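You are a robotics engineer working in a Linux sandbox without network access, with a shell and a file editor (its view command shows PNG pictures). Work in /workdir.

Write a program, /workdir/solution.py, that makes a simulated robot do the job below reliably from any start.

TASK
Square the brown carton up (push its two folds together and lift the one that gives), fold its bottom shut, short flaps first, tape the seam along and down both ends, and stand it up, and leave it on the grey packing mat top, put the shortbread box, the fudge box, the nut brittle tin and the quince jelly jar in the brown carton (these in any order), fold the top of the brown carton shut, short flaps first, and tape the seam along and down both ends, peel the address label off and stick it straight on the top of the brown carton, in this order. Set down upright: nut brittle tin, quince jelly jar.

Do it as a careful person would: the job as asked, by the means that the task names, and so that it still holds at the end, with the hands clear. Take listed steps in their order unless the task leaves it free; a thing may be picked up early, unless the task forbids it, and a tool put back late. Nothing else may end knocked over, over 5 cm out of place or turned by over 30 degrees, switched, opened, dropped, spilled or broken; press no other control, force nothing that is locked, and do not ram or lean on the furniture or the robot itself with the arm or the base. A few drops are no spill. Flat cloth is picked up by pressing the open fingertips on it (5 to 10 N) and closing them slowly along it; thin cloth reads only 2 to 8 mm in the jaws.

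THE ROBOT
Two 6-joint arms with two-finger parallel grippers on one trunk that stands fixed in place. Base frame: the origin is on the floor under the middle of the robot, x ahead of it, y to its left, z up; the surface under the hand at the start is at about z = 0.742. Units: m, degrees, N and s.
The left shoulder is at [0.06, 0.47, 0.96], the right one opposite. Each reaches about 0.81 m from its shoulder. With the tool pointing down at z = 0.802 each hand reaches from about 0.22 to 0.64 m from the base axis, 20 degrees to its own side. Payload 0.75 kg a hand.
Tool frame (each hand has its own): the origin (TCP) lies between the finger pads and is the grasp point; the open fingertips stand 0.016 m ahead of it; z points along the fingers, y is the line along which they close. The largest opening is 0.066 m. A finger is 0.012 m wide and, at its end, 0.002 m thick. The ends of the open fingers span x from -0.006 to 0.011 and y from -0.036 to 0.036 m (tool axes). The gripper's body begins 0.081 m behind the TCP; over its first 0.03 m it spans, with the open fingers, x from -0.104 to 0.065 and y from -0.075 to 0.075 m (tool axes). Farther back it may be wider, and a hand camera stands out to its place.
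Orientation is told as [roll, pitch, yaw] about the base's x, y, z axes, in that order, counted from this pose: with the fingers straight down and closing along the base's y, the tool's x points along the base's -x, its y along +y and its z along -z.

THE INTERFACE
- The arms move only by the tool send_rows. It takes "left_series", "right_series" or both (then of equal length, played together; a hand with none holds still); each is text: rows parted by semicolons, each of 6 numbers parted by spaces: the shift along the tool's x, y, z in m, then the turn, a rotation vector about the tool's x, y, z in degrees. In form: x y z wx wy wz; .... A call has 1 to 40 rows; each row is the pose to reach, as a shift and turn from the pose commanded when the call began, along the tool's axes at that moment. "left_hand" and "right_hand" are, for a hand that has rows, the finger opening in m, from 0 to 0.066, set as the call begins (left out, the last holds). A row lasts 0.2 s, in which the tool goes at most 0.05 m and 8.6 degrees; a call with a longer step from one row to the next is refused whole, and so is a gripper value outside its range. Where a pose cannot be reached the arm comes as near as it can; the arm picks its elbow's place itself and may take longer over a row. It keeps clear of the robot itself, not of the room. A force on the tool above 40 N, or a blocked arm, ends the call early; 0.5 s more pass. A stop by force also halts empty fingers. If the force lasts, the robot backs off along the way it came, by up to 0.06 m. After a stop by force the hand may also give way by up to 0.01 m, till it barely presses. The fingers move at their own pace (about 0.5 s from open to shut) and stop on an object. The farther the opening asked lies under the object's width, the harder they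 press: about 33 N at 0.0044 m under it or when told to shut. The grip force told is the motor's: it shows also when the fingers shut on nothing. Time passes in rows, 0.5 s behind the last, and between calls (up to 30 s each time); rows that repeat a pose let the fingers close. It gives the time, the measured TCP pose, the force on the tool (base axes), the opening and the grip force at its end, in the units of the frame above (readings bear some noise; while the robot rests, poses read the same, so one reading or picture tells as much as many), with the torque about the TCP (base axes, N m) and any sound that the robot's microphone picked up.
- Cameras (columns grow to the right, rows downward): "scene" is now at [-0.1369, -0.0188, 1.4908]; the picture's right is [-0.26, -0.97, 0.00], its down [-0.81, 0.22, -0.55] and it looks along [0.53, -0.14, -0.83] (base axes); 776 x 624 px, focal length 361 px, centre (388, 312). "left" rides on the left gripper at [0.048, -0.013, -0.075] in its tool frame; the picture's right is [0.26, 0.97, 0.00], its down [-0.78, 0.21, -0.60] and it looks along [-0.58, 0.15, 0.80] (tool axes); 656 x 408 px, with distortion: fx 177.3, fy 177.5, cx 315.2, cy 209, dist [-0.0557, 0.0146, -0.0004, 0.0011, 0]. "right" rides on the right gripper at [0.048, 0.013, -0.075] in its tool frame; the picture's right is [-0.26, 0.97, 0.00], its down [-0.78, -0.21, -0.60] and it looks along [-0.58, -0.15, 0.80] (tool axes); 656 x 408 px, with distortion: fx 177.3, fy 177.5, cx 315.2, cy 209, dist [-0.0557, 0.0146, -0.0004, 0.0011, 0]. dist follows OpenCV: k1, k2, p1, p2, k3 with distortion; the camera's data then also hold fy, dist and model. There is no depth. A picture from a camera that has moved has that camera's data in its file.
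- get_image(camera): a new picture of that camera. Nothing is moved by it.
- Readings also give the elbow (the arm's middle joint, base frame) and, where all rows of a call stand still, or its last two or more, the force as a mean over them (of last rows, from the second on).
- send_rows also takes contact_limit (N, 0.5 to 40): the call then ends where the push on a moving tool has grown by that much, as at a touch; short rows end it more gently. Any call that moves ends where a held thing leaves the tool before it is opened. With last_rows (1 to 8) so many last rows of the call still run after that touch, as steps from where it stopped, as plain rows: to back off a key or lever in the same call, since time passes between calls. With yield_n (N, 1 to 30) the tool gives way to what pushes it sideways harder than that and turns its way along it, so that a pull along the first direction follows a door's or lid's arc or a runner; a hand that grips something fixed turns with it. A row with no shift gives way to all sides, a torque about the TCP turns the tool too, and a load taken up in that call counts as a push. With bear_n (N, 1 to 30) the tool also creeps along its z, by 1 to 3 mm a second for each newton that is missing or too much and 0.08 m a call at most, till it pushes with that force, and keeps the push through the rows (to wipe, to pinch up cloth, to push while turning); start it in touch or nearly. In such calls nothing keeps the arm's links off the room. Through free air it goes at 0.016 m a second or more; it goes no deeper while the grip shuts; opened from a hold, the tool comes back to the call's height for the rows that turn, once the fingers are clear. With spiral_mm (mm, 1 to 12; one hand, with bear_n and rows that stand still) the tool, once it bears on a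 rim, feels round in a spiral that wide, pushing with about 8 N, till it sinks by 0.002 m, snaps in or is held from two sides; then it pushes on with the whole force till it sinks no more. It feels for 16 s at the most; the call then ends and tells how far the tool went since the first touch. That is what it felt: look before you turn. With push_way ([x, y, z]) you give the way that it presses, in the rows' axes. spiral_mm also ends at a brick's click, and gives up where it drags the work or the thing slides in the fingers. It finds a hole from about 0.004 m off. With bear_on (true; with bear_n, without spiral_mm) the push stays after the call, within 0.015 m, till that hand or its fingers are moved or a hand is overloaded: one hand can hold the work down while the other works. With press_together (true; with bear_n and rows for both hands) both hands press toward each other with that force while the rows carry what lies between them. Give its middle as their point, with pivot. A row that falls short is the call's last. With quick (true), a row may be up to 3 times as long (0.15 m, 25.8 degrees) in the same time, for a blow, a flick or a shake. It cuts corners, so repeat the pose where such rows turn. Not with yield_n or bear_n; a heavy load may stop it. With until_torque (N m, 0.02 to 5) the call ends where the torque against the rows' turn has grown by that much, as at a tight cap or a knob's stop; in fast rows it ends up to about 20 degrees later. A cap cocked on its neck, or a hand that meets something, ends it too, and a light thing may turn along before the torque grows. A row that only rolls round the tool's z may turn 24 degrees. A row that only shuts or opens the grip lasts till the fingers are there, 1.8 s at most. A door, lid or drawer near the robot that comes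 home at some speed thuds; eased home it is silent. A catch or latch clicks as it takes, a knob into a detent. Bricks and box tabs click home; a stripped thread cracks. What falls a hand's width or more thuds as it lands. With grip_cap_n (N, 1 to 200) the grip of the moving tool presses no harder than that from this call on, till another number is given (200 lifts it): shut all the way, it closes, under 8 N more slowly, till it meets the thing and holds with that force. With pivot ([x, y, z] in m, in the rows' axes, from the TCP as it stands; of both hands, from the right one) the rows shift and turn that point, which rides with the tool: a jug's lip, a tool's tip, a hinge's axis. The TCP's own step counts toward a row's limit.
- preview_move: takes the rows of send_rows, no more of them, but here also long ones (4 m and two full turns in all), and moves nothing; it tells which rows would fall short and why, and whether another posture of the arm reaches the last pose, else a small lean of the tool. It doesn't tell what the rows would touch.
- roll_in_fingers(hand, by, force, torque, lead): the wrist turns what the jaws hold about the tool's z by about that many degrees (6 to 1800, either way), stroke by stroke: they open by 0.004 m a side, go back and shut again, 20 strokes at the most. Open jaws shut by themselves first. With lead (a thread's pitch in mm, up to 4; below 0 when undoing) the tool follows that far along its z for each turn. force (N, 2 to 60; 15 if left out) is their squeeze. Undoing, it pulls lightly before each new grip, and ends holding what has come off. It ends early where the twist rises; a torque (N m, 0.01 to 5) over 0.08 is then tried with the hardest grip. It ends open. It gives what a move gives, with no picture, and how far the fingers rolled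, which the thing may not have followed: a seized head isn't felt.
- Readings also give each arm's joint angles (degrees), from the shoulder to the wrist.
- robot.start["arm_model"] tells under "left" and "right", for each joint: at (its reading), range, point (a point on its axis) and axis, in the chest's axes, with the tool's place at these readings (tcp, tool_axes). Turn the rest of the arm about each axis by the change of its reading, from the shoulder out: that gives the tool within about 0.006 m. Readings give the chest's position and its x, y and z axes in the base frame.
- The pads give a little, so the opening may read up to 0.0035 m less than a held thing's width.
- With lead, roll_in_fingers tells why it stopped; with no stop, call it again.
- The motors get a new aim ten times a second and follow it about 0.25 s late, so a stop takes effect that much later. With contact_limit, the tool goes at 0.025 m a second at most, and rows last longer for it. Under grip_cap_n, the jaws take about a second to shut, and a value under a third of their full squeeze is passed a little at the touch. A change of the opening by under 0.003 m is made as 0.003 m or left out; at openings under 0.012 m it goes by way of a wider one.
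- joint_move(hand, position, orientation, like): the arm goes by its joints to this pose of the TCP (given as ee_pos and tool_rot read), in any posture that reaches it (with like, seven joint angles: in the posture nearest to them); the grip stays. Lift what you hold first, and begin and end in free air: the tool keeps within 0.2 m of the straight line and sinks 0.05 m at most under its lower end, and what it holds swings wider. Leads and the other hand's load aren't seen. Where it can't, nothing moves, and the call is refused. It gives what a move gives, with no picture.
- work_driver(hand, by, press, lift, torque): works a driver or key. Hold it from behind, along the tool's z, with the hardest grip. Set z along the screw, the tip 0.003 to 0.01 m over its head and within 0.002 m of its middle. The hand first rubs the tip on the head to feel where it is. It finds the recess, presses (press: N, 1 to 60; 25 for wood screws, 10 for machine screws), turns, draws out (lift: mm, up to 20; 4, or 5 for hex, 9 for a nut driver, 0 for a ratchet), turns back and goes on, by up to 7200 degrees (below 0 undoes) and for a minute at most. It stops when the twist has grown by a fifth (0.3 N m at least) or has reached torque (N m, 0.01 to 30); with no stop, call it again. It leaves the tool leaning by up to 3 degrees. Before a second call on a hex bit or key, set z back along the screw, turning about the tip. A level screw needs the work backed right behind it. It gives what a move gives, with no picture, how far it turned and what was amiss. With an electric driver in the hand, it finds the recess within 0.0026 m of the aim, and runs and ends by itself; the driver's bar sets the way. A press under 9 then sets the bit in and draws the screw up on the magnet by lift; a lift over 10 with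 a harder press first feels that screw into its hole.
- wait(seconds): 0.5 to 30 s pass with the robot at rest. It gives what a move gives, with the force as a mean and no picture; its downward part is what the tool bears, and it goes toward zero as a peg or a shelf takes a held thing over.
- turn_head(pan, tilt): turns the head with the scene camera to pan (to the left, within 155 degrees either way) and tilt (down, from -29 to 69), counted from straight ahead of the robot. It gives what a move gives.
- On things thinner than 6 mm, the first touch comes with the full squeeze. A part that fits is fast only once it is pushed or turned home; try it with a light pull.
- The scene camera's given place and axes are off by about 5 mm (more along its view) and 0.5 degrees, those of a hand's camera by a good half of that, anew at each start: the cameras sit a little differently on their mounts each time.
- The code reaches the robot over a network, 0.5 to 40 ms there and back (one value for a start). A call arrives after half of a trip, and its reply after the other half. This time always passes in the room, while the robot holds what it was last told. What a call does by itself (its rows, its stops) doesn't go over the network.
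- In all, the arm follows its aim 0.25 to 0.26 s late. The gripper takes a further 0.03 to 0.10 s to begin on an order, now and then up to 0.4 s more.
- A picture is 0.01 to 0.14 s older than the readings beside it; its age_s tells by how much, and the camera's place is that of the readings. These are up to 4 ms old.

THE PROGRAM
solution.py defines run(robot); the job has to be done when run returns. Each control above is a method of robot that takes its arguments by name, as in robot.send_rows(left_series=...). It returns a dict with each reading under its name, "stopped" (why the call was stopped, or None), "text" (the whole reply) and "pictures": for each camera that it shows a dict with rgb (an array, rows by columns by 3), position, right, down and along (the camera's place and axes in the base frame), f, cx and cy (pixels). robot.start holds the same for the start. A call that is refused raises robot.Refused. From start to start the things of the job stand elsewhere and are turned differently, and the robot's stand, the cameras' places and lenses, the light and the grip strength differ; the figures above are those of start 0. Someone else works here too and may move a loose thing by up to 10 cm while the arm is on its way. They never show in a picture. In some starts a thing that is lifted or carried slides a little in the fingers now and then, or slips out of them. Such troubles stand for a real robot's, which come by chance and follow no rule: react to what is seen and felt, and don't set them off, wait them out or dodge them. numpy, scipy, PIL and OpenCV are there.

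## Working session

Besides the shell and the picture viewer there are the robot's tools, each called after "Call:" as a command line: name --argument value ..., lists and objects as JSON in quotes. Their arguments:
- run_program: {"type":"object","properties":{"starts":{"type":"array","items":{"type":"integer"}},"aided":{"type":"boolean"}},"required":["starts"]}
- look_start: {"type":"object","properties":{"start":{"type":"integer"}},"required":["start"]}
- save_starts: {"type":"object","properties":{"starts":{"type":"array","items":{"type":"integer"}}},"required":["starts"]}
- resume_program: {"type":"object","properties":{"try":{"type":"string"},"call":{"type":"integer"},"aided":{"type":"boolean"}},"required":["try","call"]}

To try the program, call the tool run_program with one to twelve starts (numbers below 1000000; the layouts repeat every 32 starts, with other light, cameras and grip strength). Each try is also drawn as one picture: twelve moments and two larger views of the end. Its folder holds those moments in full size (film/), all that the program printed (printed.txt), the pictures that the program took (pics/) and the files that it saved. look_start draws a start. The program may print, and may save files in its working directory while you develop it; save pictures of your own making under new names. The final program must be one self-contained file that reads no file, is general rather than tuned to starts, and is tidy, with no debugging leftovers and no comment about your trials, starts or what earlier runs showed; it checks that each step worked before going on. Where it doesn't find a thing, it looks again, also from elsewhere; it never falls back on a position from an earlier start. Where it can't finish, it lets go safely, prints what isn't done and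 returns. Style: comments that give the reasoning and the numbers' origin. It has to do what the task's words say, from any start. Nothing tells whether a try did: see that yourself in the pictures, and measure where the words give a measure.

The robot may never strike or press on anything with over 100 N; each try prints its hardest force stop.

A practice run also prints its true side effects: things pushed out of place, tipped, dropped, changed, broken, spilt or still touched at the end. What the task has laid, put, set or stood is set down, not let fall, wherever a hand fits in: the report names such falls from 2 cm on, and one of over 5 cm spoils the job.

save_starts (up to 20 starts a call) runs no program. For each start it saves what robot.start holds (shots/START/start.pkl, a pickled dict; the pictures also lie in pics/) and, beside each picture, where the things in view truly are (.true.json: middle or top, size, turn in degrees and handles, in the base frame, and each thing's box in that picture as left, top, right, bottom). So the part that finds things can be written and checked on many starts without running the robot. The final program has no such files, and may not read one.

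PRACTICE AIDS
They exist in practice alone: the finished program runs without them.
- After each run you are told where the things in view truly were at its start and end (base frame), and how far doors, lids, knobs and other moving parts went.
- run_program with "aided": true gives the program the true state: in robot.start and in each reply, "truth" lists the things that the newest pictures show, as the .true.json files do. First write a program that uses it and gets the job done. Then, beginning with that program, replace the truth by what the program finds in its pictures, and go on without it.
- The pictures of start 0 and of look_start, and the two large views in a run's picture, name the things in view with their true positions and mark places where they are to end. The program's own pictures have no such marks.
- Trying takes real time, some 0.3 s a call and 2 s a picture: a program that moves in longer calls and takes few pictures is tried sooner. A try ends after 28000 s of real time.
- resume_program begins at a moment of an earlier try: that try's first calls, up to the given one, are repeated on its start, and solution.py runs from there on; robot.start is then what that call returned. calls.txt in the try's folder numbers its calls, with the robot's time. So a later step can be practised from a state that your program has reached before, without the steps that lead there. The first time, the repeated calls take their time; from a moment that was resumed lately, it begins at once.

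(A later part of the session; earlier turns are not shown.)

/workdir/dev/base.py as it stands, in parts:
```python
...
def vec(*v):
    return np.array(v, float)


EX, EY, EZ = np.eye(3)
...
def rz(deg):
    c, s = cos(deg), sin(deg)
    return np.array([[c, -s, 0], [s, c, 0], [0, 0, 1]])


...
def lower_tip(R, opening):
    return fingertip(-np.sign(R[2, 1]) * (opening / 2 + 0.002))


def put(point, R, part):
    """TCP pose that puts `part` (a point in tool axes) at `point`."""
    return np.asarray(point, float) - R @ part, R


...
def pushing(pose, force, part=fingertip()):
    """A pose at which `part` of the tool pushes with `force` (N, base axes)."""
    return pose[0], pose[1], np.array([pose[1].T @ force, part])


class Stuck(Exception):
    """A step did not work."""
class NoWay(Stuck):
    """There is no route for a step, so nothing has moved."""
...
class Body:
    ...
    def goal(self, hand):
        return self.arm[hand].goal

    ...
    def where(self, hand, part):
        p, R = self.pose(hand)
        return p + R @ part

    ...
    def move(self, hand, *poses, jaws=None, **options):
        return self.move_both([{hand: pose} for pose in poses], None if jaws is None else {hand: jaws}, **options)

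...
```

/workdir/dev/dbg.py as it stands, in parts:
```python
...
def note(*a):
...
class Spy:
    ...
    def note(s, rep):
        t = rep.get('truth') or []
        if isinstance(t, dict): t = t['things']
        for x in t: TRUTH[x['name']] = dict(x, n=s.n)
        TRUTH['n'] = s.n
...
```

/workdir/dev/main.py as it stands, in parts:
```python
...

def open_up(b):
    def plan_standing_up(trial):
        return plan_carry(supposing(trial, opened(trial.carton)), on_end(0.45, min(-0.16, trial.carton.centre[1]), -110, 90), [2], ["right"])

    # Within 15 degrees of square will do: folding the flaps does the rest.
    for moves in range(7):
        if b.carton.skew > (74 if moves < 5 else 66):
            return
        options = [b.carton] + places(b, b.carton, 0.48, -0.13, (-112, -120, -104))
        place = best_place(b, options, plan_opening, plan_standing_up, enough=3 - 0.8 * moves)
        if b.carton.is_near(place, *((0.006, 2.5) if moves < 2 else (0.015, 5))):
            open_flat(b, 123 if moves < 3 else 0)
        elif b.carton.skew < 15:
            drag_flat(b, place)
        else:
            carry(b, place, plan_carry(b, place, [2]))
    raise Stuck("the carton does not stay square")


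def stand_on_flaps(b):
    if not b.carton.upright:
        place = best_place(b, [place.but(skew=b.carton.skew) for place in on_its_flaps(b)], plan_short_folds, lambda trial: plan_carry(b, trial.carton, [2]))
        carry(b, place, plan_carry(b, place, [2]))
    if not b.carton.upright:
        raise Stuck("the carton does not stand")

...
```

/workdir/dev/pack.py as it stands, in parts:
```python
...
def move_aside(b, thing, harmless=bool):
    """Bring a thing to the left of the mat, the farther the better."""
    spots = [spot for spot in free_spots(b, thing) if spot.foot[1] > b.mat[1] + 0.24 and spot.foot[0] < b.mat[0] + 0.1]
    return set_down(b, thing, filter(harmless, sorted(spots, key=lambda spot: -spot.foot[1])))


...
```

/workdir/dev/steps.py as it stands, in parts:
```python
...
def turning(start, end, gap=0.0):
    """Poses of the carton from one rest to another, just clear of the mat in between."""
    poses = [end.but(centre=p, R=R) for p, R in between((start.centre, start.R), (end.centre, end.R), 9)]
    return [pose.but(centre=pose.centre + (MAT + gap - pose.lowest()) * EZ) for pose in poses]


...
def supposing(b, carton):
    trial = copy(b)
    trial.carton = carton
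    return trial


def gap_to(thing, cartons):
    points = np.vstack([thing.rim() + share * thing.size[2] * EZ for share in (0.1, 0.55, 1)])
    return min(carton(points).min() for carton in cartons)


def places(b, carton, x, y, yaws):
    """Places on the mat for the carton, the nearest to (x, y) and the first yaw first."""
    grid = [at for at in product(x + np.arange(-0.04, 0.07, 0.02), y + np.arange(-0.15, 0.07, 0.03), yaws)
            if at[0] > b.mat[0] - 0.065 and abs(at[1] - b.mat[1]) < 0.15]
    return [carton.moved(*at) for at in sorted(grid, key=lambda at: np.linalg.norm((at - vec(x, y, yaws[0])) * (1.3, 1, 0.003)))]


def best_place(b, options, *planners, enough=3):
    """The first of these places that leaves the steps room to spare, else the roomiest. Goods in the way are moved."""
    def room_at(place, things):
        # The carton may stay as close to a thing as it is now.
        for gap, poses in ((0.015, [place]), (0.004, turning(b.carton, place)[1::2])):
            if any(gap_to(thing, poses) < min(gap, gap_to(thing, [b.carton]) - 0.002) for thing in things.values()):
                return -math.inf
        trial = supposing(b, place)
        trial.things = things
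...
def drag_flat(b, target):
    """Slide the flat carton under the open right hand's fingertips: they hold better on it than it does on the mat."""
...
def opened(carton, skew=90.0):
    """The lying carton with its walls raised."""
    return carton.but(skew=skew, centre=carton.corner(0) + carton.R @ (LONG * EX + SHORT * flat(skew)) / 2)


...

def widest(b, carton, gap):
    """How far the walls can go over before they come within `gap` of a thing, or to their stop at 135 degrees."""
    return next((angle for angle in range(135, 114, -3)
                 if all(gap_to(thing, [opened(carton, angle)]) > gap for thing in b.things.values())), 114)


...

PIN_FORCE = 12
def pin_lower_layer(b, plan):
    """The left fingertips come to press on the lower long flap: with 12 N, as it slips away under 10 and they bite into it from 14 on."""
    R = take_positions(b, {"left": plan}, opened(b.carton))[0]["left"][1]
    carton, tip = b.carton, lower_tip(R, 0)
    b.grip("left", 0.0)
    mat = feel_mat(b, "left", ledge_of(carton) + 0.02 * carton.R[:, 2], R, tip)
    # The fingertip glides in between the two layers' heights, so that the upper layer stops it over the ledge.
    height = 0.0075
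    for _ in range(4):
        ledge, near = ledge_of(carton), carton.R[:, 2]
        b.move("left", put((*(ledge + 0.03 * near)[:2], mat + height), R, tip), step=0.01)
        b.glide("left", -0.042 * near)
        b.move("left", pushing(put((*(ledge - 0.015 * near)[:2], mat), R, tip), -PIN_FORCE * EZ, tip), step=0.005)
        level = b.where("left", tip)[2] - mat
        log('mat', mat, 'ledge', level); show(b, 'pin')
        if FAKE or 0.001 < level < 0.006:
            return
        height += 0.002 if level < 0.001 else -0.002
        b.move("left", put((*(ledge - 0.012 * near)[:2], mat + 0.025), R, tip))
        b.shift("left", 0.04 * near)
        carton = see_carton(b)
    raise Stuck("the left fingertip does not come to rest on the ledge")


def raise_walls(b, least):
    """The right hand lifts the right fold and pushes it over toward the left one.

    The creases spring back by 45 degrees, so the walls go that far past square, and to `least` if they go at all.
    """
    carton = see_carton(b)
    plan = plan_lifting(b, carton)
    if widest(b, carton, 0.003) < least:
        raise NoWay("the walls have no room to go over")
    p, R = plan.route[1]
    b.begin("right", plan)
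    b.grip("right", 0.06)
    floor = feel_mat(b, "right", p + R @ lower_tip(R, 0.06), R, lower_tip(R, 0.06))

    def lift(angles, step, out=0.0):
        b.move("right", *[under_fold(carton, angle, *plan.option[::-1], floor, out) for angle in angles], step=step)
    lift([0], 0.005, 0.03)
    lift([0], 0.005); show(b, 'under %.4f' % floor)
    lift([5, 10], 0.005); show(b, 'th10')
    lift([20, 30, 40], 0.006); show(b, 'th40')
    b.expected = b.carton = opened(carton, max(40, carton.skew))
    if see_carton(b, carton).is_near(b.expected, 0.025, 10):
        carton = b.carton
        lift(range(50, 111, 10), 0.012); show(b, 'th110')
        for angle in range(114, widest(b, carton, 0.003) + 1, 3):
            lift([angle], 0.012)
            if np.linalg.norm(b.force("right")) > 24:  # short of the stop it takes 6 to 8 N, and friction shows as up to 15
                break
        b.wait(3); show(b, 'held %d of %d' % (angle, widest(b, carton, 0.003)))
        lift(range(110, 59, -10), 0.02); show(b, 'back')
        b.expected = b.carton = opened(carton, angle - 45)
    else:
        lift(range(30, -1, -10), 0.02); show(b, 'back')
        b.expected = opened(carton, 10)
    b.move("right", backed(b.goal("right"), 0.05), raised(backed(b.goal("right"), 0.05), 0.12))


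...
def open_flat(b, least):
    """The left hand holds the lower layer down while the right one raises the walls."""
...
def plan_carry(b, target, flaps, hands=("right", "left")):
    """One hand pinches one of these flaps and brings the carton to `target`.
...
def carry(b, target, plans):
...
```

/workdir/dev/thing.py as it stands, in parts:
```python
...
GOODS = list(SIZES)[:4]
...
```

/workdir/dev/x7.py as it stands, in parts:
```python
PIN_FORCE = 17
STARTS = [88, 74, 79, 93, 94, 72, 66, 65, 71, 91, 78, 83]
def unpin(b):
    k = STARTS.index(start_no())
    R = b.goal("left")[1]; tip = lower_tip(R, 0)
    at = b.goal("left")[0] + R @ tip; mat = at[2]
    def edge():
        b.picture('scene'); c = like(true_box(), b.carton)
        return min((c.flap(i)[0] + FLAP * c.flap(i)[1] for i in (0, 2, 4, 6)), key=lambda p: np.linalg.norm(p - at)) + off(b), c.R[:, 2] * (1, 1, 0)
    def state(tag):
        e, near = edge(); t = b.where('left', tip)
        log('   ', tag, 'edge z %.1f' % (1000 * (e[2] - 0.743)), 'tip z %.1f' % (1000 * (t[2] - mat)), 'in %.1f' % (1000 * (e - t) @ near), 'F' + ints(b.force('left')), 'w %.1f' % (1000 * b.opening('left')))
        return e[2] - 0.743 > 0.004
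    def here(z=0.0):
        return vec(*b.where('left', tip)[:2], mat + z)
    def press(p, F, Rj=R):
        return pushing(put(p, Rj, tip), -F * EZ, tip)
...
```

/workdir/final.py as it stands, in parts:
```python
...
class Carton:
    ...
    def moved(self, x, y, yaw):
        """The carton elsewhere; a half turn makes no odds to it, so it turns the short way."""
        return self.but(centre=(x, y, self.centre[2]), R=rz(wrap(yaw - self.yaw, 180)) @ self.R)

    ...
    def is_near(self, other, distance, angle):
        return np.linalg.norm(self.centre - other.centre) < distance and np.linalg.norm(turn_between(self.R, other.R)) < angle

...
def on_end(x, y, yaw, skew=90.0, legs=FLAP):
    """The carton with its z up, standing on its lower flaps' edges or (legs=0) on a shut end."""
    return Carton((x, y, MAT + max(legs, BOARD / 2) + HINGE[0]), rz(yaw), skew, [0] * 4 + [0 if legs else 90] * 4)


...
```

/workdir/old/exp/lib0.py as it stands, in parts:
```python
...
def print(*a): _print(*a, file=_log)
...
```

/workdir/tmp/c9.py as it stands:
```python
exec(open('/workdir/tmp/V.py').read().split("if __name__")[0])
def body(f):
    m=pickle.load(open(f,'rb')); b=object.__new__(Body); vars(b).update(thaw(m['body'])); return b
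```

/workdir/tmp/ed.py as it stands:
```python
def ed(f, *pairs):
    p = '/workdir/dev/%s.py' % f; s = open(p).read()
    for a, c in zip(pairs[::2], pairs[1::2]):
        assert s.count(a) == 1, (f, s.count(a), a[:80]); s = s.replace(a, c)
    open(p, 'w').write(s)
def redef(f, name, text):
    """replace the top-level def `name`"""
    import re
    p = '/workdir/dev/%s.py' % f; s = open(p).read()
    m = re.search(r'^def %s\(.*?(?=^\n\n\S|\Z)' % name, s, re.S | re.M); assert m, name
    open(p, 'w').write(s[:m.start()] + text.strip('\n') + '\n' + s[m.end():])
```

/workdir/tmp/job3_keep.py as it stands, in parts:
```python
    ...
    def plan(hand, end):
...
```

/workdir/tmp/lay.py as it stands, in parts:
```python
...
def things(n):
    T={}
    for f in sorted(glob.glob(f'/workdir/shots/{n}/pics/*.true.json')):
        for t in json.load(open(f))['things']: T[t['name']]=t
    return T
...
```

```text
truly, at the start (base frame, m): brown carton middle [0.424, -0.153, 0.743], turned -92.0 degrees; grey packing mat top top [0.46, -0.16, 0.741], turned -90.0 degrees; shortbread box middle [0.36, 0.204, 0.76], turned 11.0 degrees; brown carton inside top [0.379, -0.152, 0.82], turned -92.0 degrees; fudge box middle [0.32, 0.106, 0.758], turned -6.0 degrees; nut brittle tin middle [0.451, 0.102, 0.771], turned 98.0 degrees; quince jelly jar middle [0.506, 0.225, 0.769], turned -61.0 degrees; address label middle [0.599, 0.15, 0.815], turned -92.0 degrees; brown carton left bottom flap middle [0.34, -0.115, 0.75], turned to 0.0 degrees (shut 90.0, open 0.0); brown carton front bottom flap middle [0.335, -0.15, 0.743], turned to 0.0 degrees (shut 90.0, open 0.0); brown carton left wall middle [0.425, -0.118, 0.75], turned to 2.0 degrees (shut 90.0, open 0.0); brown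 carton back bottom flap middle [0.33, -0.3, 0.752], turned to 0.0 degrees (shut 90.0, open 0.0); brown carton back wall middle [0.419, -0.303, 0.752], turned to 178.0 degrees (shut 90.0, open 0.0); brown carton left top flap middle [0.51, -0.121, 0.75], turned to 0.0 degrees (shut 90.0, open 0.0); brown carton front top flap middle [0.513, -0.156, 0.743], turned to 0.0 degrees (shut 90.0, open 0.0); brown carton back top flap middle [0.508, -0.306, 0.752], turned to 0.0 degrees (shut 90.0, open 0.0)
truly, at the end (base frame, m): brown carton middle [0.53, -0.071, 0.743], turned -117.0 degrees; grey packing mat top top [0.46, -0.16, 0.741], turned -90.0 degrees; shortbread box middle [0.36, 0.204, 0.76], turned 11.0 degrees; brown carton inside top [0.491, -0.05, 0.82], turned -117.0 degrees; fudge box middle [0.32, 0.106, 0.758], turned -6.0 degrees; nut brittle tin middle [0.446, 0.108, 0.771], turned 99.0 degrees; quince jelly jar middle [0.506, 0.225, 0.769], turned -61.0 degrees; address label middle [0.599, 0.15, 0.815], turned -92.0 degrees; brown carton front bottom flap middle [0.451, -0.03, 0.743], turned to -0.0 degrees (shut 90.0, open 0.0); brown carton left bottom flap middle [0.483, 0.024, 0.804], turned to -0.1 degrees (shut 90.0, open 0.0); brown carton back bottom flap middle [0.407, -0.116, 0.862], turned to 0.0 degrees (shut 90.0, open 0.0); brown carton right bottom flap middle [0.382, -0.174, 0.801], turned to -0.0 degrees (shut 90.0, open 0.0); brown carton left wall middle [0.559, -0.014, 0.804], turned to 50.1 degrees (shut 90.0, open 0.0); brown carton back wall middle [0.487, -0.156, 0.862], turned to 129.9 degrees (shut 90.0, open 0.0); brown carton right wall middle [0.458, -0.213, 0.802], turned to 50.1 degrees (shut 90.0, open 0.0); brown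 carton back top flap middle [0.566, -0.197, 0.862], turned to 0.0 degrees (shut 90.0, open 0.0)
truly, parts that move: brown carton left bottom flap turns from 90 (shut) to 0 (open) degrees: 0 at the start, -0.2 to 0 on the way, -0.1 at the end; brown carton front bottom flap turns from 90 (shut) to 0 (open) degrees: 0 at the start, -0.5 to 1.2 on the way, -0 at the end; brown carton left wall turns from 90 (shut) to 0 (open) degrees: 2 at the start, 2 to 114.4 on the way, 50.1 at the end; brown carton back bottom flap turns from 90 (shut) to 0 (open) degrees: 0 at the start, 0 to 0 on the way, 0 at the end; brown carton back wall turns from 90 (shut) to 0 (open) degrees: 178 at the start, 65.6 to 178 on the way, 129.9 at the end; brown carton left top flap turns from 90 (shut) to 0 (open) degrees: 0 at the start, 0 to 0 on the way, 0 at the end; brown carton front top flap turns from 90 (shut) to 0 (open) degrees: 0 at the start, -0.1 to 1.3 on the way, 1.1 at the end; brown carton back top flap turns from 90 (shut) to 0 (open) degrees: 0 at the start, 0 to 0 on the way, 0 at the end
Could not square the carton up: x done.

start 78: the program ran to its end; ended at 204 s after 156 calls; force stops 0; side effects: none; picture: runs/085_start78/film.png
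truly, at the start (base frame, m): brown carton middle [0.41, 0.015, 0.743], turned -90.0 degrees; grey packing mat top top [0.41, -0.06, 0.741], turned -90.0 degrees; shortbread box middle [0.325, 0.3, 0.76], turned -2.0 degrees; brown carton inside top [0.365, 0.015, 0.82], turned -90.0 degrees; fudge box middle [0.285, 0.201, 0.758], turned 89.0 degrees; nut brittle tin middle [0.405, 0.205, 0.771], turned -90.0 degrees; quince jelly jar middle [0.435, 0.3, 0.769], turned -90.0 degrees; address label middle [0.53, 0.25, 0.815], turned -90.0 degrees; label feeder middle [0.556, 0.25, 0.777], turned -90.0 degrees; brown carton back bottom flap middle [0.321, -0.135, 0.752], turned to 0.0 degrees (shut 90.0, open 0.0); brown carton front bottom flap middle [0.321, 0.015, 0.743], turned to 0.0 degrees (shut 90.0, open 0.0); brown carton left bottom flap middle [0.325, 0.05, 0.75], turned to 0.0 degrees (shut 90.0, open 0.0); brown carton back wall middle [0.41, -0.135, 0.752], turned to 178.0 degrees (shut 90.0, open 0.0); brown carton left wall middle [0.41, 0.05, 0.75], turned to 2.0 degrees (shut 90.0, open 0.0); brown carton left top flap middle [0.495, 0.05, 0.75], turned to 0.0 degrees (shut 90.0, open 0.0); brown carton back top flap middle [0.499, -0.135, 0.752], turned to 0.0 degrees (shut 90.0, open 0.0)
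truly, at the end (base frame, m): brown carton middle [0.502, -0.003, 0.743], turned -116.0 degrees; grey packing mat top top [0.41, -0.06, 0.741], turned -90.0 degrees; shortbread box middle [0.325, 0.3, 0.76], turned -2.0 degrees; brown carton inside top [0.462, 0.017, 0.82], turned -116.0 degrees; fudge box middle [0.285, 0.201, 0.758], turned 89.0 degrees; nut brittle tin middle [0.405, 0.205, 0.771], turned -90.0 degrees; quince jelly jar middle [0.435, 0.3, 0.769], turned -90.0 degrees; address label middle [0.53, 0.25, 0.815], turned -90.0 degrees; brown carton front bottom flap middle [0.423, 0.036, 0.743], turned to -0.0 degrees (shut 90.0, open 0.0); brown carton left bottom flap middle [0.467, 0.117, 0.818], turned to 0.0 degrees (shut 90.0, open 0.0); brown carton back bottom flap middle [0.406, 0.002, 0.892], turned to 0.0 degrees (shut 90.0, open 0.0); brown carton right bottom flap middle [0.368, -0.083, 0.817], turned to -0.0 degrees (shut 90.0, open 0.0); brown carton left wall middle [0.543, 0.08, 0.818], turned to 75.1 degrees (shut 90.0, open 0.0); brown carton back wall middle [0.485, -0.037, 0.892], turned to 104.9 degrees (shut 90.0, open 0.0); brown carton right wall middle [0.445, -0.121, 0.817], turned to 75.1 degrees (shut 90.0, open 0.0); brown carton right top flap middle [0.521, -0.158, 0.817], turned to -0.0 degrees (shut 90.0, open 0.0)
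truly, parts that move: brown carton back bottom flap turns from 90 (shut) to 0 (open) degrees: 0 at the start, 0 to 0 on the way, 0 at the end; brown carton front bottom flap turns from 90 (shut) to 0 (open) degrees: 0 at the start, -0.1 to 0.1 on the way, -0 at the end; brown carton left bottom flap turns from 90 (shut) to 0 (open) degrees: 0 at the start, 0 to 0 on the way, 0 at the end; brown carton back wall turns from 90 (shut) to 0 (open) degrees: 178 at the start, 52.7 to 178 on the way, 104.9 at the end; brown carton left wall turns from 90 (shut) to 0 (open) degrees: 2 at the start, 2 to 127.3 on the way, 75.1 at the end; brown carton left top flap turns from 90 (shut) to 0 (open) degrees: 0 at the start, 0 to 0 on the way, 0 at the end; brown carton back top flap turns from 90 (shut) to 0 (open) degrees: 0 at the start, 0 to 0 on the way, 0 at the end; brown carton front top flap turns from 90 (shut) to 0 (open) degrees: 0 at the start, -0.4 to 0 on the way, 0 at the end
Could not square the carton up: x done.

start 83: the program ran to its end; ended at 206 s after 160 calls; force stops 0; side effects: none; picture: runs/085_start83/film.png
truly, at the start (base frame, m): brown carton middle [0.432, -0.124, 0.743], turned -61.0 degrees; grey packing mat top top [0.46, -0.16, 0.741], turned -90.0 degrees; shortbread box middle [0.349, 0.22, 0.76], turned 33.0 degrees; brown carton inside top [0.393, -0.146, 0.82], turned -61.0 degrees; fudge box middle [0.383, 0.103, 0.758], turned 106.0 degrees; nut brittle tin middle [0.503, 0.116, 0.771], turned 51.0 degrees; quince jelly jar middle [0.523, 0.213, 0.769], turned -24.0 degrees; address label middle [0.66, 0.147, 0.815], turned -116.0 degrees; brown carton left bottom flap middle [0.341, -0.134, 0.75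], turned to 0.0 degrees (shut 90.0, open 0.0); brown carton front bottom flap middle [0.354, -0.167, 0.743], turned to 0.0 degrees (shut 90.0, open 0.0); brown carton left wall middle [0.415, -0.093, 0.75], turned to 2.0 degrees (shut 90.0, open 0.0); brown carton back bottom flap middle [0.427, -0.298, 0.752], turned to 0.0 degrees (shut 90.0, open 0.0); brown carton left top flap middle [0.489, -0.052, 0.75], turned to 0.0 degrees (shut 90.0, open 0.0); brown carton front top flap middle [0.51, -0.081, 0.743], turned to 0.0 degrees (shut 90.0, open 0.0); brown carton back wall middle [0.505, -0.255, 0.752], turned to 178.0 degrees (shut 90.0, open 0.0); brown carton back top flap middle [0.582, -0.212, 0.752], turned to 0.0 degrees (shut 90.0, open 0.0)
truly, at the end (base frame, m): brown carton middle [0.494, -0.115, 0.743], turned -112.0 degrees; grey packing mat top top [0.46, -0.16, 0.741], turned -90.0 degrees; shortbread box middle [0.349, 0.22, 0.76], turned 33.0 degrees; brown carton inside top [0.453, -0.098, 0.82], turned -112.0 degrees; fudge box middle [0.383, 0.103, 0.758], turned 106.0 degrees; nut brittle tin middle [0.503, 0.116, 0.771], turned 51.0 degrees; quince jelly jar middle [0.523, 0.213, 0.769], turned -24.0 degrees; address label middle [0.66, 0.147, 0.815], turned -116.0 degrees; brown carton front bottom flap middle [0.412, -0.081, 0.743], turned to -0.0 degrees (shut 90.0, open 0.0); brown carton right bottom flap middle [0.372, -0.19, 0.82], turned to -0.0 degrees (shut 90.0, open 0.0); brown carton back bottom flap middle [0.409, -0.089, 0.897], turned to 0.0 degrees (shut 90.0, open 0.0); brown carton left bottom flap middle [0.456, 0.017, 0.82], turned to 0.3 degrees (shut 90.0, open 0.0); brown carton right wall middle [0.451, -0.222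, 0.82], turned to 86.7 degrees (shut 90.0, open 0.0); brown carton back wall middle [0.491, -0.122, 0.897], turned to 93.3 degrees (shut 90.0, open 0.0); brown carton left wall middle [0.535, -0.015, 0.82], turned to 86.7 degrees (shut 90.0, open 0.0); brown carton front top flap middle [0.577, -0.148, 0.743], turned to 0.2 degrees (shut 90.0, open 0.0)
truly, parts that move: brown carton left bottom flap turns from 90 (shut) to 0 (open) degrees: 0 at the start, 0 to 0.4 on the way, 0.3 at the end; brown carton front bottom flap turns from 90 (shut) to 0 (open) degrees: 0 at the start, -0.7 to 0.1 on the way, -0 at the end; brown carton left wall turns from 90 (shut) to 0 (open) degrees: 2 at the start, 2 to 135 on the way, 86.7 at the end; brown carton back bottom flap turns from 90 (shut) to 0 (open) degrees: 0 at the start, 0 to 0 on the way, 0 at the end; brown carton left top flap turns from 90 (shut) to 0 (open) degrees: 0 at the start, 0 to 0 on the way, 0 at the end; brown carton front top flap turns from 90 (shut) to 0 (open) degrees: 0 at the start, 0 to 0.3 on the way, 0.2 at the end; brown carton back wall turns from 90 (shut) to 0 (open) degrees: 178 at the start, 45 to 178 on the way, 93.3 at the end; brown carton back top flap turns from 90 (shut) to 0 (open) degrees: 0 at the start, 0 to 0 on the way, 0 at the end
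Could not square the carton up: x done.
```

```bash
cd /workdir; for s in runs/085_start*; do echo "== $s $(grep -E 'ledge 0|ledge -' $s/log.txt | sed 's/.*ledge//' | tr '\n' ' ') $(grep -E 'held' $s/log.txt | awk '{print $3,$5,$11}' | tr '\n' ' '): $(grep -E '^(TRIAL|RELEASE|NOT)' $s/log.txt | cut -d' ' -f2- | tr '\n' ';')"; done; grep -E "^    " runs/085_start66/log.txt | cut -c1-100 | head -30
```

```text
== runs/085_start65  0.0026  126 126 sk127 : 0 HOOKED;open fails;roll WORKS;1 HOOKED;open fails;roll WORKS;2 HOOKED;roll WORKS;3 HOOKED;shake fails;high fails;open fails;roll WORKS;4 HOOKED;high fails;open fails;roll WORKS;
== runs/085_start66  0.0028  123 123 sk124 : 0 HOOKED;open fails;roll WORKS;1 HOOKED;high fails;open fails;roll WORKS;2 HOOKED;open fails;roll WORKS;3 HOOKED;roll WORKS;4 HOOKED;shake fails;high fails;open fails;roll WORKS;
== runs/085_start71  0.0024  135 135 sk135 : 0 HOOKED;open fails;roll WORKS;1 HOOKED;roll WORKS;2 HOOKED;shake fails;high fails;open fails;roll WORKS;3 free;4 HOOKED;open fails;roll WORKS;
== runs/085_start72  0.0029  135 135 sk135 : 0 HOOKED;roll WORKS;1 HOOKED;shake fails;high fails;open fails;roll WORKS;2 HOOKED;high fails;open fails;roll WORKS;3 free;4 HOOKED;roll WORKS;
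== runs/085_start74  0.0028  129 129 sk130 : 0 free;1 free;2 free;3 free;4 free;
== runs/085_start78  0.0023  126 126 sk127 : 0 free;1 free;2 free;3 free;4 free;
== runs/085_start79  0.0026  123 123 sk122 : 0 free;1 free;2 free;3 free;4 free;
== runs/085_start83  0.003  135 135 sk135 : 0 free;1 free;2 free;3 free;4 free;
== runs/085_start88  0.003  129 129 sk131 : 0 free;1 free;2 free;3 free;4 free;
== runs/085_start91  0.003  114 114 sk114 : 0 HOOKED;open fails;roll WORKS;1 HOOKED;shake WORKS;2 HOOKED;high WORKS;3 HOOKED;open fails;roll WORKS;4 HOOKED;roll WORKS;
== runs/085_start93  0.0026  135 135 sk135 : 0 free;1 free;2 free;3 free;4 free;
== runs/085_start94  0.0028  126 126 sk127 : 0 HOOKED;open fails;roll WORKS;1 HOOKED;roll WORKS;2 free;3 free;4 HOOKED;open fails;roll WORKS;
    pressed 0 edge z -0.3 tip z 2.6 in 3.3 F[-2 5 16] w 0.0
    raised edge z 16.3 tip z 18.9 in 3.2 F[4 -6 -5] w 0.0
    open edge z 11.2 tip z 19.8 in 8.7 F[2 -4 -5] w 14.1
    roll edge z 0.1 tip z 15.2 in 2.4 F[3 -6 -5] w 14.1
    pressed 1 edge z 0.1 tip z 3.3 in 3.6 F[4 -7 6] w 0.0
    raised edge z 11.7 tip z 14.6 in 3.7 F[3 -5 -5] w 0.0
    high edge z 86.6 tip z 88.3 in 3.3 F[2 -3 -5] w 0.0
    open edge z 10.2 tip z 18.7 in 9.2 F[-2 3 4] w 14.1
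    roll edge z 0.4 tip z 15.7 in 2.7 F[4 -5 -6] w 14.1
    pressed 2 edge z 0.2 tip z 3.5 in 4.7 F[5 -7 5] w 0.0
    raised edge z 13.1 tip z 15.9 in 4.7 F[4 -5 -6] w 0.0
    open edge z 8.0 tip z 16.3 in 10.1 F[2 -4 -5] w 14.1
    roll edge z 0.3 tip z 16.7 in 4.8 F[4 -6 -5] w 14.1
    pressed 3 edge z 0.0 tip z 3.1 in 2.6 F[5 -5 6] w 0.0
    raised edge z 7.5 tip z 10.1 in 2.8 F[2 -5 -5] w 0.0
    roll edge z 0.1 tip z 11.7 in -0.3 F[3 -6 -5] w 0.0
    pressed 4 edge z 0.2 tip z 3.4 in 8.3 F[4 -7 4] w 0.0
    raised edge z 14.2 tip z 16.5 in 8.2 F[3 -6 -6] w 0.0
    shake edge z 17.7 tip z 19.6 in 7.9 F[-2 5 3] w 0.0
    high edge z 89.1 tip z 89.4 in 7.0 F[1 -2 -6] w 0.0
    open edge z 10.1 tip z 18.4 in 13.2 F[-3 5 3] w 14.1
    roll edge z -0.2 tip z 15.2 in 9.4 F[3 -4 -5] w 14.1
```

```bash
cd /workdir; for s in 91 66 79 65 94; do echo == $s; sed -n '/MARK 2/,/held/p' runs/085_start$s/log.txt | grep -E "PLACE|dragged|pin |ELSE|held|^move|SEE" | cut -c1-110; done
```

```text
== 91
PLACE room 6 nr 40 c[480 -190 745] yaw-120 zt90 sk0 f[0 0 0 0 0 0 0 0]
#75 SEE c[423 -233 745] yaw-92 zt90 sk0 f[0 0 0 0 0 0 0 0] shown 0.28 err[5 -1 -3 -0 -2] f[0 0 0 0]
#77 dragged c[489 -174 748] yaw-103 zt90 sk2 f[0 0 0 0 0 0 0 0] | r e[2 1 5] F[-9 -6 16] w66
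#80 SEE c[487 -177 747] yaw-104 zt90 sk2 f[0 0 0 0 0 0 0 0] shown 0.25 err[1 -1 -1 -1 -0] f[-0 0 0 0]
PLACE room 2 nr 12 c[480 -160 747] yaw-120 zt90 sk2 f[0 0 0 0 0 0 0 0]
#83 SEE c[487 -177 747] yaw-104 zt90 sk2 f[0 0 0 0 0 0 0 0] shown 0.25 err[1 -1 -1 -0 -0] f[-0 0 0 0]
#88 dragged c[496 -147 748] yaw-106 zt90 sk2 f[0 0 0 0 0 0 0 0] | r e[2 -4 4] F[-6 -6 10] w66
#91 SEE c[496 -152 747] yaw-106 zt90 sk2 f[0 0 0 0 0 0 0 0] shown 0.26 err[3 -2 -1 -0 -0] f[-0 0 0 0]
PLACE room 2 nr 12 c[480 -160 747] yaw-120 zt90 sk2 f[0 0 0 0 0 0 0 0]
#94 SEE c[495 -152 747] yaw-106 zt90 sk2 f[0 0 0 0 0 0 0 0] shown 0.24 err[2 -2 -1 -0 -0] f[-0 0 0 0]
#96 dragged c[489 -148 748] yaw-111 zt90 sk2 f[0 0 0 0 0 0 0 0] | r e[4 -2 4] F[7 4 3] w66
#99 SEE c[485 -154 747] yaw-112 zt90 sk2 f[0 0 0 0 0 0 0 0] shown 0.26 err[2 -2 -1 -1 -0] f[-0 0 0 0]
PLACE room 2 nr 12 c[480 -160 747] yaw-120 zt90 sk2 f[0 0 0 0 0 0 0 0]
#102 SEE c[485 -154 747] yaw-112 zt90 sk2 f[0 0 0 0 0 0 0 0] shown 0.25 err[2 -2 -1 -1 -0] f[-0 0 0 0]
#107 dragged c[481 -149 748] yaw-113 zt90 sk2 f[0 0 0 0 0 0 0 0] | r e[-1 0 4] F[-8 -5 12] w66
#110 SEE c[480 -154 747] yaw-114 zt90 sk2 f[0 0 0 0 0 0 0 0] shown 0.26 err[2 -2 -1 -1 -0] f[-0 0 0 0]
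PLACE room 2 nr 12 c[480 -160 747] yaw-120 zt90 sk2 f[0 0 0 0 0 0 0 0]
#113 SEE c[481 -154 747] yaw-114 zt90 sk2 f[0 0 0 0 0 0 0 0] shown 0.24 err[3 -1 -1 -1 -0] f[-0 0 0 0]
#118 dragged c[484 -149 748] yaw-116 zt90 sk2 f[0 0 0 0 0 0 0 0] | r e[0 1 4] F[-8 -5 15] w66
#121 SEE c[483 -152 747] yaw-116 zt90 sk2 f[0 0 0 0 0 0 0 0] shown 0.26 err[3 -1 -1 -1 -0] f[-0 0 0 0]
PLACE room 2 nr 12 c[480 -160 747] yaw-120 zt90 sk2 f[0 0 0 0 0 0 0 0]
#124 SEE c[483 -152 747] yaw-116 zt90 sk2 f[0 0 0 0 0 0 0 0] shown 0.23 err[1 -0 -1 -0 -0] f[-0 0 0 0]
#141 pin c[497 -157 748] yaw-113 zt90 sk2 f[-0 0 0 -0 -0 0 0 0] | l e[-3 -1 3] F[-6 10 22] w0
#142 SEE c[495 -162 747] yaw-114 zt90 sk2 f[0 0 0 0 0 0 0 0] shown 0.24 err[1 -2 -1 -1 -0] f[0 0 0 0]
#155 SEE c[503 -146 793] yaw-113 zt90 sk40 f[0 0 0 0 0 0 0 0] shown 0.25 err[0 -1 -0 -0 0] f[1 0 0 0]
#158 held 114 of 114 c[541 -60 813] yaw-113 zt90 sk114 f[-0 0 0 -0 0 0 0 0] | l e[-1 -2 3] F[-4 5 18] w0 r e[4
== 66
PLACE room 4 nr 34 c[480 -190 748] yaw-112 zt90 sk2 f[0 0 0 0 0 0 0 0]
#57 SEE c[449 -180 748] yaw-111 zt90 sk2 f[0 0 0 0 0 0 0 0] shown 0.27 err[2 -1 0 0 0] f[0 0 0 0]
#62 dragged c[470 -184 748] yaw-111 zt90 sk2 f[0 0 0 0 0 0 0 0] | r e[-6 11 4] F[-9 -2 9] w66
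#65 SEE c[470 -183 748] yaw-111 zt90 sk2 f[0 0 0 0 0 0 0 0] shown 0.28 err[3 -1 0 0 0] f[-0 0 0 0]
PLACE room 2 nr 12 c[480 -160 748] yaw-120 zt90 sk2 f[0 0 0 0 0 0 0 0]
#68 SEE c[470 -183 748] yaw-111 zt90 sk2 f[0 0 0 0 0 0 0 0] shown 0.27 err[3 -0 0 0 0] f[-0 0 0 0]
#70 dragged c[486 -163 748] yaw-120 zt90 sk2 f[0 0 0 0 0 0 0 0] | r e[1 -2 4] F[-8 -8 14] w66
#73 SEE c[483 -161 748] yaw-120 zt90 sk2 f[0 0 0 0 0 0 0 0] shown 0.28 err[2 -1 0 0 0] f[-0 0 0 0]
PLACE room 2 nr 0 c[483 -161 748] yaw-120 zt90 sk2 f[0 0 0 0 0 0 0 0]
#76 SEE c[483 -160 748] yaw-120 zt90 sk2 f[0 0 0 0 0 0 0 0] shown 0.25 err[2 -0 0 0 0] f[-0 0 0 0]
#93 pin c[493 -167 748] yaw-125 zt90 sk2 f[-0 0 0 0 0 0 0 0] | l e[-1 -2 3] F[-6 9 18] w0
#94 SEE c[490 -164 748] yaw-125 zt90 sk2 f[0 0 0 0 0 0 0 0] shown 0.27 err[2 -1 0 0 0] f[0 0 0 0]
#105 SEE c[505 -149 793] yaw-124 zt90 sk40 f[0 0 0 0 0 0 0 0] shown 0.24 err[1 -2 -0 0 0] f[0 0 0 0]
#111 held 123 of 123 c[565 -68 807] yaw-124 zt90 sk124 f[-0 0 0 0 0 0 0 0] | l e[3 -2 3] F[-3 6 18] w0 r e[3 -
== 79
PLACE room 2 nr 94 c[460 -280 746] yaw-112 zt90 sk1 f[0 0 0 0 0 0 0 0]
#54 SEE c[466 -266 746] yaw-57 zt90 sk1 f[0 0 0 0 0 0 0 0] shown 0.31 err[2 0 -1 0 -1] f[0 0 0 0]
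#58 dragged c[469 -271 748] yaw-101 zt90 sk2 f[0 0 0 0 0 0 0 0] | r e[0 3 5] F[-12 -4 22] w66
#61 SEE c[464 -272 747] yaw-101 zt90 sk2 f[0 0 0 0 0 0 0 0] shown 0.27 err[3 -1 -0 -0 -0] f[-0 0 0 0]
PLACE room 2 nr 94 c[460 -280 747] yaw-112 zt90 sk2 f[0 0 0 0 0 0 0 0]
#64 SEE c[464 -271 747] yaw-101 zt90 sk2 f[0 0 0 0 0 0 0 0] shown 0.27 err[3 -0 -1 0 -0] f[-0 0 0 0]
#66 dragged c[474 -277 748] yaw-115 zt90 sk2 f[0 0 0 0 0 0 0 0] | r e[5 1 6] F[7 3 4] w66
#69 SEE c[463 -280 747] yaw-116 zt90 sk2 f[0 0 0 0 0 0 0 0] shown 0.29 err[3 -1 -0 -0 -0] f[-0 0 0 0]
PLACE room 2 nr 94 c[460 -280 747] yaw-112 zt90 sk2 f[0 0 0 0 0 0 0 0]
#72 SEE c[462 -280 747] yaw-116 zt90 sk2 f[0 0 0 0 0 0 0 0] shown 0.25 err[2 -1 -1 0 -0] f[-0 0 0 0]
#89 pin c[477 -283 748] yaw-122 zt90 sk2 f[-0 0 0 0 0 0 0 0] | l e[-2 2 3] F[-4 8 16] w0
#90 SEE c[468 -283 748] yaw-122 zt90 sk2 f[0 0 0 0 0 0 0 0] shown 0.26 err[1 -1 1 -0 1] f[0 0 0 0]
#100 SEE c[480 -270 793] yaw-122 zt90 sk40 f[0 0 0 0 0 0 0 0] shown 0.24 err[2 -2 -0 -0 0] f[1 0 0 0]
#106 held 123 of 123 c[540 -184 808] yaw-121 zt90 sk122 f[-0 0 0 0 0 0 0 0] | l e[-1 1 3] F[-2 1 16] w0 r e[4 
== 65
PLACE room 4 nr 73 c[460 -220 745] yaw-112 zt90 sk0 f[0 0 0 0 0 0 0 0]
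#76 SEE c[513 -240 745] yaw-95 zt90 sk0 f[0 0 0 0 0 0 0 0] shown 0.25 err[4 -1 -3 1 -2] f[0 0 0 0]
#78 dragged c[470 -221 748] yaw-109 zt90 sk2 f[0 0 0 0 0 0 0 0] | r e[7 -5 7] F[-6 -7 18] w66
#81 SEE c[476 -219 745] yaw-109 zt90 sk0 f[0 0 0 0 0 0 0 0] shown 0.27 err[5 -2 -3 1 -2] f[-0 0 0 0]
PLACE room 2 nr 0 c[476 -219 745] yaw-109 zt90 sk0 f[0 0 0 0 0 0 0 0]
#84 SEE c[473 -218 747] yaw-109 zt90 sk2 f[0 0 0 0 0 0 0 0] shown 0.23 err[2 -0 -1 1 -0] f[-0 0 0 0]
#101 pin c[475 -222 748] yaw-115 zt90 sk2 f[-0 0 0 0 0 0 0 0] | l e[-1 -1 3] F[-5 11 18] w0
#102 SEE c[479 -221 748] yaw-115 zt90 sk2 f[0 0 0 0 0 0 0 0] shown 0.25 err[1 -1 -0 0 0] f[0 0 0 0]
#114 SEE c[488 -206 793] yaw-115 zt90 sk40 f[0 0 0 0 0 0 0 0] shown 0.24 err[2 -1 -0 -0 -0] f[0 0 0 0]
#121 held 126 of 126 c[528 -114 805] yaw-115 zt90 sk127 f[-0 0 0 0 0 0 0 0] | l e[-0 -2 3] F[-1 2 17] w0 r e[4
== 94
PLACE room -2 nr 102 c[440 -280 748] yaw-120 zt90 sk2 f[0 0 0 0 0 0 0 0]
PLACE room 2 nr 76 c[460 -250 748] yaw-112 zt90 sk2 f[0 0 0 0 0 0 0 0]
move left nut brittle tin [0.4462 0.0022 0.74  ] [0.4559 0.0421 0.74  ] -50.4601 [-47.22460043263259, 8, 0, 0]
PLACE room 2 nr 76 c[460 -250 748] yaw-112 zt90 sk2 f[0 0 0 0 0 0 0 0]
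#73 SEE c[463 -258 748] yaw-90 zt90 sk2 f[0 0 0 0 0 0 0 0] shown 0.26 err[2 -0 0 -0 0] f[0 0 0 0]
#75 dragged c[466 -249 748] yaw-113 zt90 sk2 f[0 0 0 0 0 0 0 0] | r e[4 -2 5] F[8 4 3] w66
#78 SEE c[465 -247 748] yaw-114 zt90 sk2 f[0 0 0 0 0 0 0 0] shown 0.28 err[2 0 0 0 0] f[-0 0 0 0]
PLACE room 2 nr 76 c[460 -250 748] yaw-112 zt90 sk2 f[0 0 0 0 0 0 0 0]
#81 SEE c[465 -247 748] yaw-114 zt90 sk2 f[0 0 0 0 0 0 0 0] shown 0.24 err[2 0 0 0 0] f[-0 0 0 0]
#98 pin c[467 -252 748] yaw-118 zt90 sk2 f[-0 0 0 0 0 0 0 0] | l e[-1 -1 3] F[-4 11 18] w0
#99 SEE c[470 -251 748] yaw-118 zt90 sk2 f[0 0 0 0 0 0 0 0] shown 0.26 err[2 -1 0 0 0] f[0 0 0 0]
#110 SEE c[480 -235 793] yaw-118 zt90 sk40 f[0 0 0 0 0 0 0 0] shown 0.25 err[0 -2 -0 0 0] f[0 0 0 0]
#117 held 126 of 126 c[527 -145 805] yaw-118 zt90 sk127 f[-0 0 0 0 0 0 0 0] | l e[1 -1 2] F[-2 3 17] w0 r e[4 
```

```bash
cd /workdir/tmp; cat > p.py <<'EOF'
from ed import *
redef('steps', 'unpin', '''def unpin(b):
    """The fingertip may have bitten into the card and would take the carton along, so each of its corners is levered out."""
    R = b.goal("left")[1]
    tip = lower_tip(R, 0)
    point = vec(*b.where("left", tip)[:2], (b.goal("left")[0] + R @ tip)[2])
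    b.move("left", *[pushing(put(point, R @ rz(roll), tip), -5 * EZ, tip) for roll in (0, 35, -35, 0)], put(point + 0.016 * EZ, R, tip), step=0.005)
''')
ed('steps', '''PIN_FORCE = 12
def pin_lower_layer(b, plan):
    """The left fingertips come to press on the lower long flap: with 12 N, as it slips away under 10 and they bite into it from 14 on."""''',
'''def pin_lower_layer(b, plan):
    """The left fingertips come to press on the lower long flap: with 15 N, as it slips away under 10."""''',
'-PIN_FORCE * EZ', '-15 * EZ',
'''def widest(b, carton, gap):
    """How far the walls can go over before they come within `gap` of a thing, or to their stop at 135 degrees."""
    return next((angle for angle in range(135, 114, -3)
                 if all(gap_to(thing, [opened(carton, angle)]) > gap for thing in b.things.values())), 114)''',
'''def widest(b, carton, gap, nudge=0):
    """How far the walls can go over before they come within `gap` of a thing, or to their stop at 135 degrees.

    Against the loose goods they may go `nudge` degrees more.
    """
    return next((angle for angle in range(135, 114, -3)
                 if all(gap_to(thing, [opened(carton, angle - nudge * (name in GOODS))]) > gap for name, thing in b.things.items())), 114)''',
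'''    if widest(b, carton, 0.003) < least:''', '''    last = widest(b, carton, 0.003, 6)
    if last < least:''',
'range(114, widest(b, carton, 0.003) + 1, 3)', 'range(114, last + 1, 3)',
"(angle, widest(b, carton, 0.003))", "(angle, last)")
redef('steps', 'best_place', '''def room_at(b, place, planners, things):
    """The least room that the steps have with the carton at this place. On its way it may stay as close to a thing as it is now."""
    for gap, poses in ((0.015, [place]), (0.004, turning(b.carton, place)[1::2])):
        if any(gap_to(thing, poses) < min(gap, gap_to(thing, [b.carton]) - 0.002) for thing in things.values()):
            return -math.inf
    trial = supposing(b, place)
    trial.things = things
    try:
        return min(plan.room for planner in planners for plan in planner(trial).values())
    except NoWay:
        return -math.inf


def best_place(b, options, *planners, enough=3):
    """The first of these places that leaves the steps room to spare, else the roomiest. Goods in the way are moved."""
    def roomiest(things):
        best = (-math.inf, None)
        for place in options:
            best = max(best, (room_at(b, place, planners, things), place), key=lambda option: option[0])
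            if best[0] > enough:
                break
        note('place', b, planners, options, best)
        return best

    room, place = roomiest(b.things)
    if room < 0:
        fixtures = {name: thing for name, thing in b.things.items() if name not in GOODS}
        most, wanted = roomiest(fixtures)

        def harmless(thing):
            return room_at(b, wanted, planners, {**fixtures, thing.name: thing}) > min(most, enough) - 1

        for name in GOODS if most > room + 2 else ():
            if name in b.things and not harmless(b.things[name]):
                move_aside(b, b.things[name], harmless)
                room, place = roomiest(b.things)
    if place is None:
        raise NoWay("there is no place from which to go on with the carton")
    return place
''')
redef('main', 'open_up', '''def open_up(b):
    def plan_standing_up(trial):
        return plan_carry(supposing(trial, opened(trial.carton)), on_end(0.45, min(-0.16, trial.carton.centre[1]), -110, 90), [2], ["right"])

    def plan_getting_there(trial):
        return {} if trial.carton is b.carton or b.carton.skew < 15 else plan_carry(b, trial.carton, [2])

    # Within 15 degrees of square will do: folding the flaps does the rest. The carton is not
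    # dragged exactly, so it is aimed at a roomy place, and the longer that takes the less room has to do.
    planners = plan_opening, plan_standing_up, plan_getting_there
    for moves in range(7):
        if b.carton.skew > (74 if moves < 5 else 66):
            return
        place = b.carton
        if room_at(b, place, planners, b.things) < 3 - moves:
            place = best_place(b, [place] + places(b, place, 0.48, -0.16, (-112, -120, -104)), *planners, enough=5)
        if b.carton.is_near(place, 0.006, 2.5):
            open_flat(b, 123 if moves < 3 else 0)
        elif b.carton.skew < 15:
            drag_flat(b, place)
        else:
            carry(b, place, plan_carry(b, place, [2]))
    if b.carton.skew < 66:
        raise Stuck("the carton does not stay square")
''')
EOF
python3 p.py; cd ..; ./mk 3; time ./fk 10 15 24 29 30 27 2 1 14 8 | cut -c1-200; for n in 10 15 24 29 30 27 2 1 14 8; do echo "$n: $(grep -E '^PLACE' tmp/fake/$n/log.txt | cut -d' ' -f3-10 | tr '\n' ';')"; done
```

```text
10: fake 10 ok: calls 67 time 96  | mv 1 carry 1 drag 1 low: lift_the_fold:-28  
15: fake 15 ok: calls 55 time 86  | mv 0 carry 1 drag 1 low: lift_the_fold:-22 lift_the_fold:-1 lift_the_fold:-1  
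24: fake 24 ok: calls 67 time 97  | mv 1 carry 1 drag 1 low: pin_the_ledge:-180  
29: fake 29 ok: calls 79 time 119  | mv 2 carry 1 drag 1 low: lift_the_fold:-0 pin_the_ledge:-180  
30: fake 30 ok: calls 65 time 96  | mv 1 carry 1 drag 1 low: pin_the_ledge:-14  
27: fake 27 ok: calls 55 time 82  | mv 0 carry 1 drag 1 low: lift_the_fold:-5  
2: fake 2 ok: calls 54 time 78  | mv 0 carry 2 drag 1 low: pin_the_ledge:2  
1: fake 1 ok: calls 67 time 99  | mv 1 carry 2 drag 1 low: pin_the_ledge:0  
14: fake 14 ok: calls 54 time 82  | mv 0 carry 1 drag 1 low: pin_the_ledge:-49  
8: fake 8 ok: calls 67 time 101  | mv 1 carry 1 drag 1 low: lift_the_fold:-7  
10: -0 nr 94 c[460 -280 748] yaw-112 zt90;4 nr 94 c[460 -280 748] yaw-112 zt90;4 nr 94 c[460 -280 748] yaw-112 zt90;
15: -1 nr 102 c[440 -280 748] yaw-120 zt90;-1 nr 102 c[440 -280 748] yaw-120 zt90;-1 nr 0 c[440 -280 748] yaw-120 zt90;-1 nr 0 c[440 -280 748] yaw-120 zt90;
24: 4 nr 94 c[460 -280 748] yaw-112 zt90;
29: 6 nr 70 c[480 -250 748] yaw-112 zt90;
30: -2 nr 102 c[440 -280 748] yaw-120 zt90;2 nr 73 c[460 -250 748] yaw-112 zt90;2 nr 73 c[460 -250 748] yaw-112 zt90;
27: 6 nr 12 c[480 -190 748] yaw-120 zt90;
2: 6 nr 13 c[480 -190 748] yaw-104 zt90;
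1: 6 nr 70 c[480 -250 748] yaw-112 zt90;
14: 6 nr 71 c[540 -100 748] yaw-120 zt90;
8: 4 nr 34 c[480 -220 748] yaw-112 zt90;
real	0m29.252s
user	0m54.012s
sys	0m0.683s
```

```bash
cd /workdir; cat > tmp/e3.py <<'EOF'
exec(open('/workdir/tmp/c9.py').read())
PLANNING[0]=1
b=body('/workdir/tmp/fake/15/mark_2.pkl')
def su(trial): return plan_carry(supposing(trial, opened(trial.carton)), on_end(0.45, min(-0.16, trial.carton.centre[1]), -110, 90), [2], ["right"])
fx={k:t for k,t in b.things.items() if k not in GOODS}
for yaw in (-120,-112,-104):
  for x in (.44,.46,.48):
    o=[]
    for y in (-.25,-.265,-.28,-.31):
        c=b.carton.moved(x,y,yaw)
        o.append('o%4.0f/%4.0f s%4.0f g%3.0f'%(room_at(b,c,[plan_opening],b.things),room_at(b,c,[plan_opening],fx),room_at(b,c,[su],fx),1000*min(gap_to(t,turning(b.carton,c)[1::2]) for t in fx.values())))
    print(yaw,x,' | '.join(o))
print(1000*gap_to(fx['tape gun'],[b.carton]))
EOF
python3 tmp/e3.py
```

```text
-120 0.44 o-inf/-inf s  21 g 24 | o-inf/-inf s  21 g 26 | o  -1/  -1 s  21 g 15 | o-inf/-inf s-inf g  0
-120 0.46 o-inf/  -5 s  21 g 25 | o  -0/  -0 s  22 g 22 | o-inf/-inf s-inf g 10 | o-inf/-inf s-inf g -0
-120 0.48 o-inf/  -5 s  13 g 24 | o  -5/  -5 s  13 g 22 | o-inf/-inf s-inf g 10 | o-inf/-inf s-inf g -0
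-112 0.44 o  -5/  -2 s  21 g 23 | o  -5/  -0 s  20 g 26 | o-inf/-inf s-inf g 16 | o-inf/-inf s-inf g  0
-112 0.46 o-inf/  -4 s  21 g 23 | o  -5/   1 s  20 g 26 | o-inf/-inf s-inf g 17 | o-inf/-inf s-inf g  0
-112 0.48 o-inf/  -5 s  21 g 23 | o  -0/  -0 s  20 g 26 | o-inf/-inf s-inf g 22 | o-inf/-inf s-inf g  0
-104 0.44 o-inf/-inf s  20 g 24 | o-inf/-inf s  19 g 27 | o-inf/-inf s  19 g 28 | o-inf/-inf s-inf g  2
-104 0.46 o  -5/  -4 s  18 g 22 | o  -2/  -0 s  18 g 25 | o  -1/  -1 s  17 g 29 | o-inf/-inf s-inf g  4
-104 0.48 o  -5/  -5 s  18 g 21 | o  -4/  -0 s  17 g 25 | o  -2/  -2 s  17 g 28 | o-inf/-inf s-inf g  7
29.926075060347326
```

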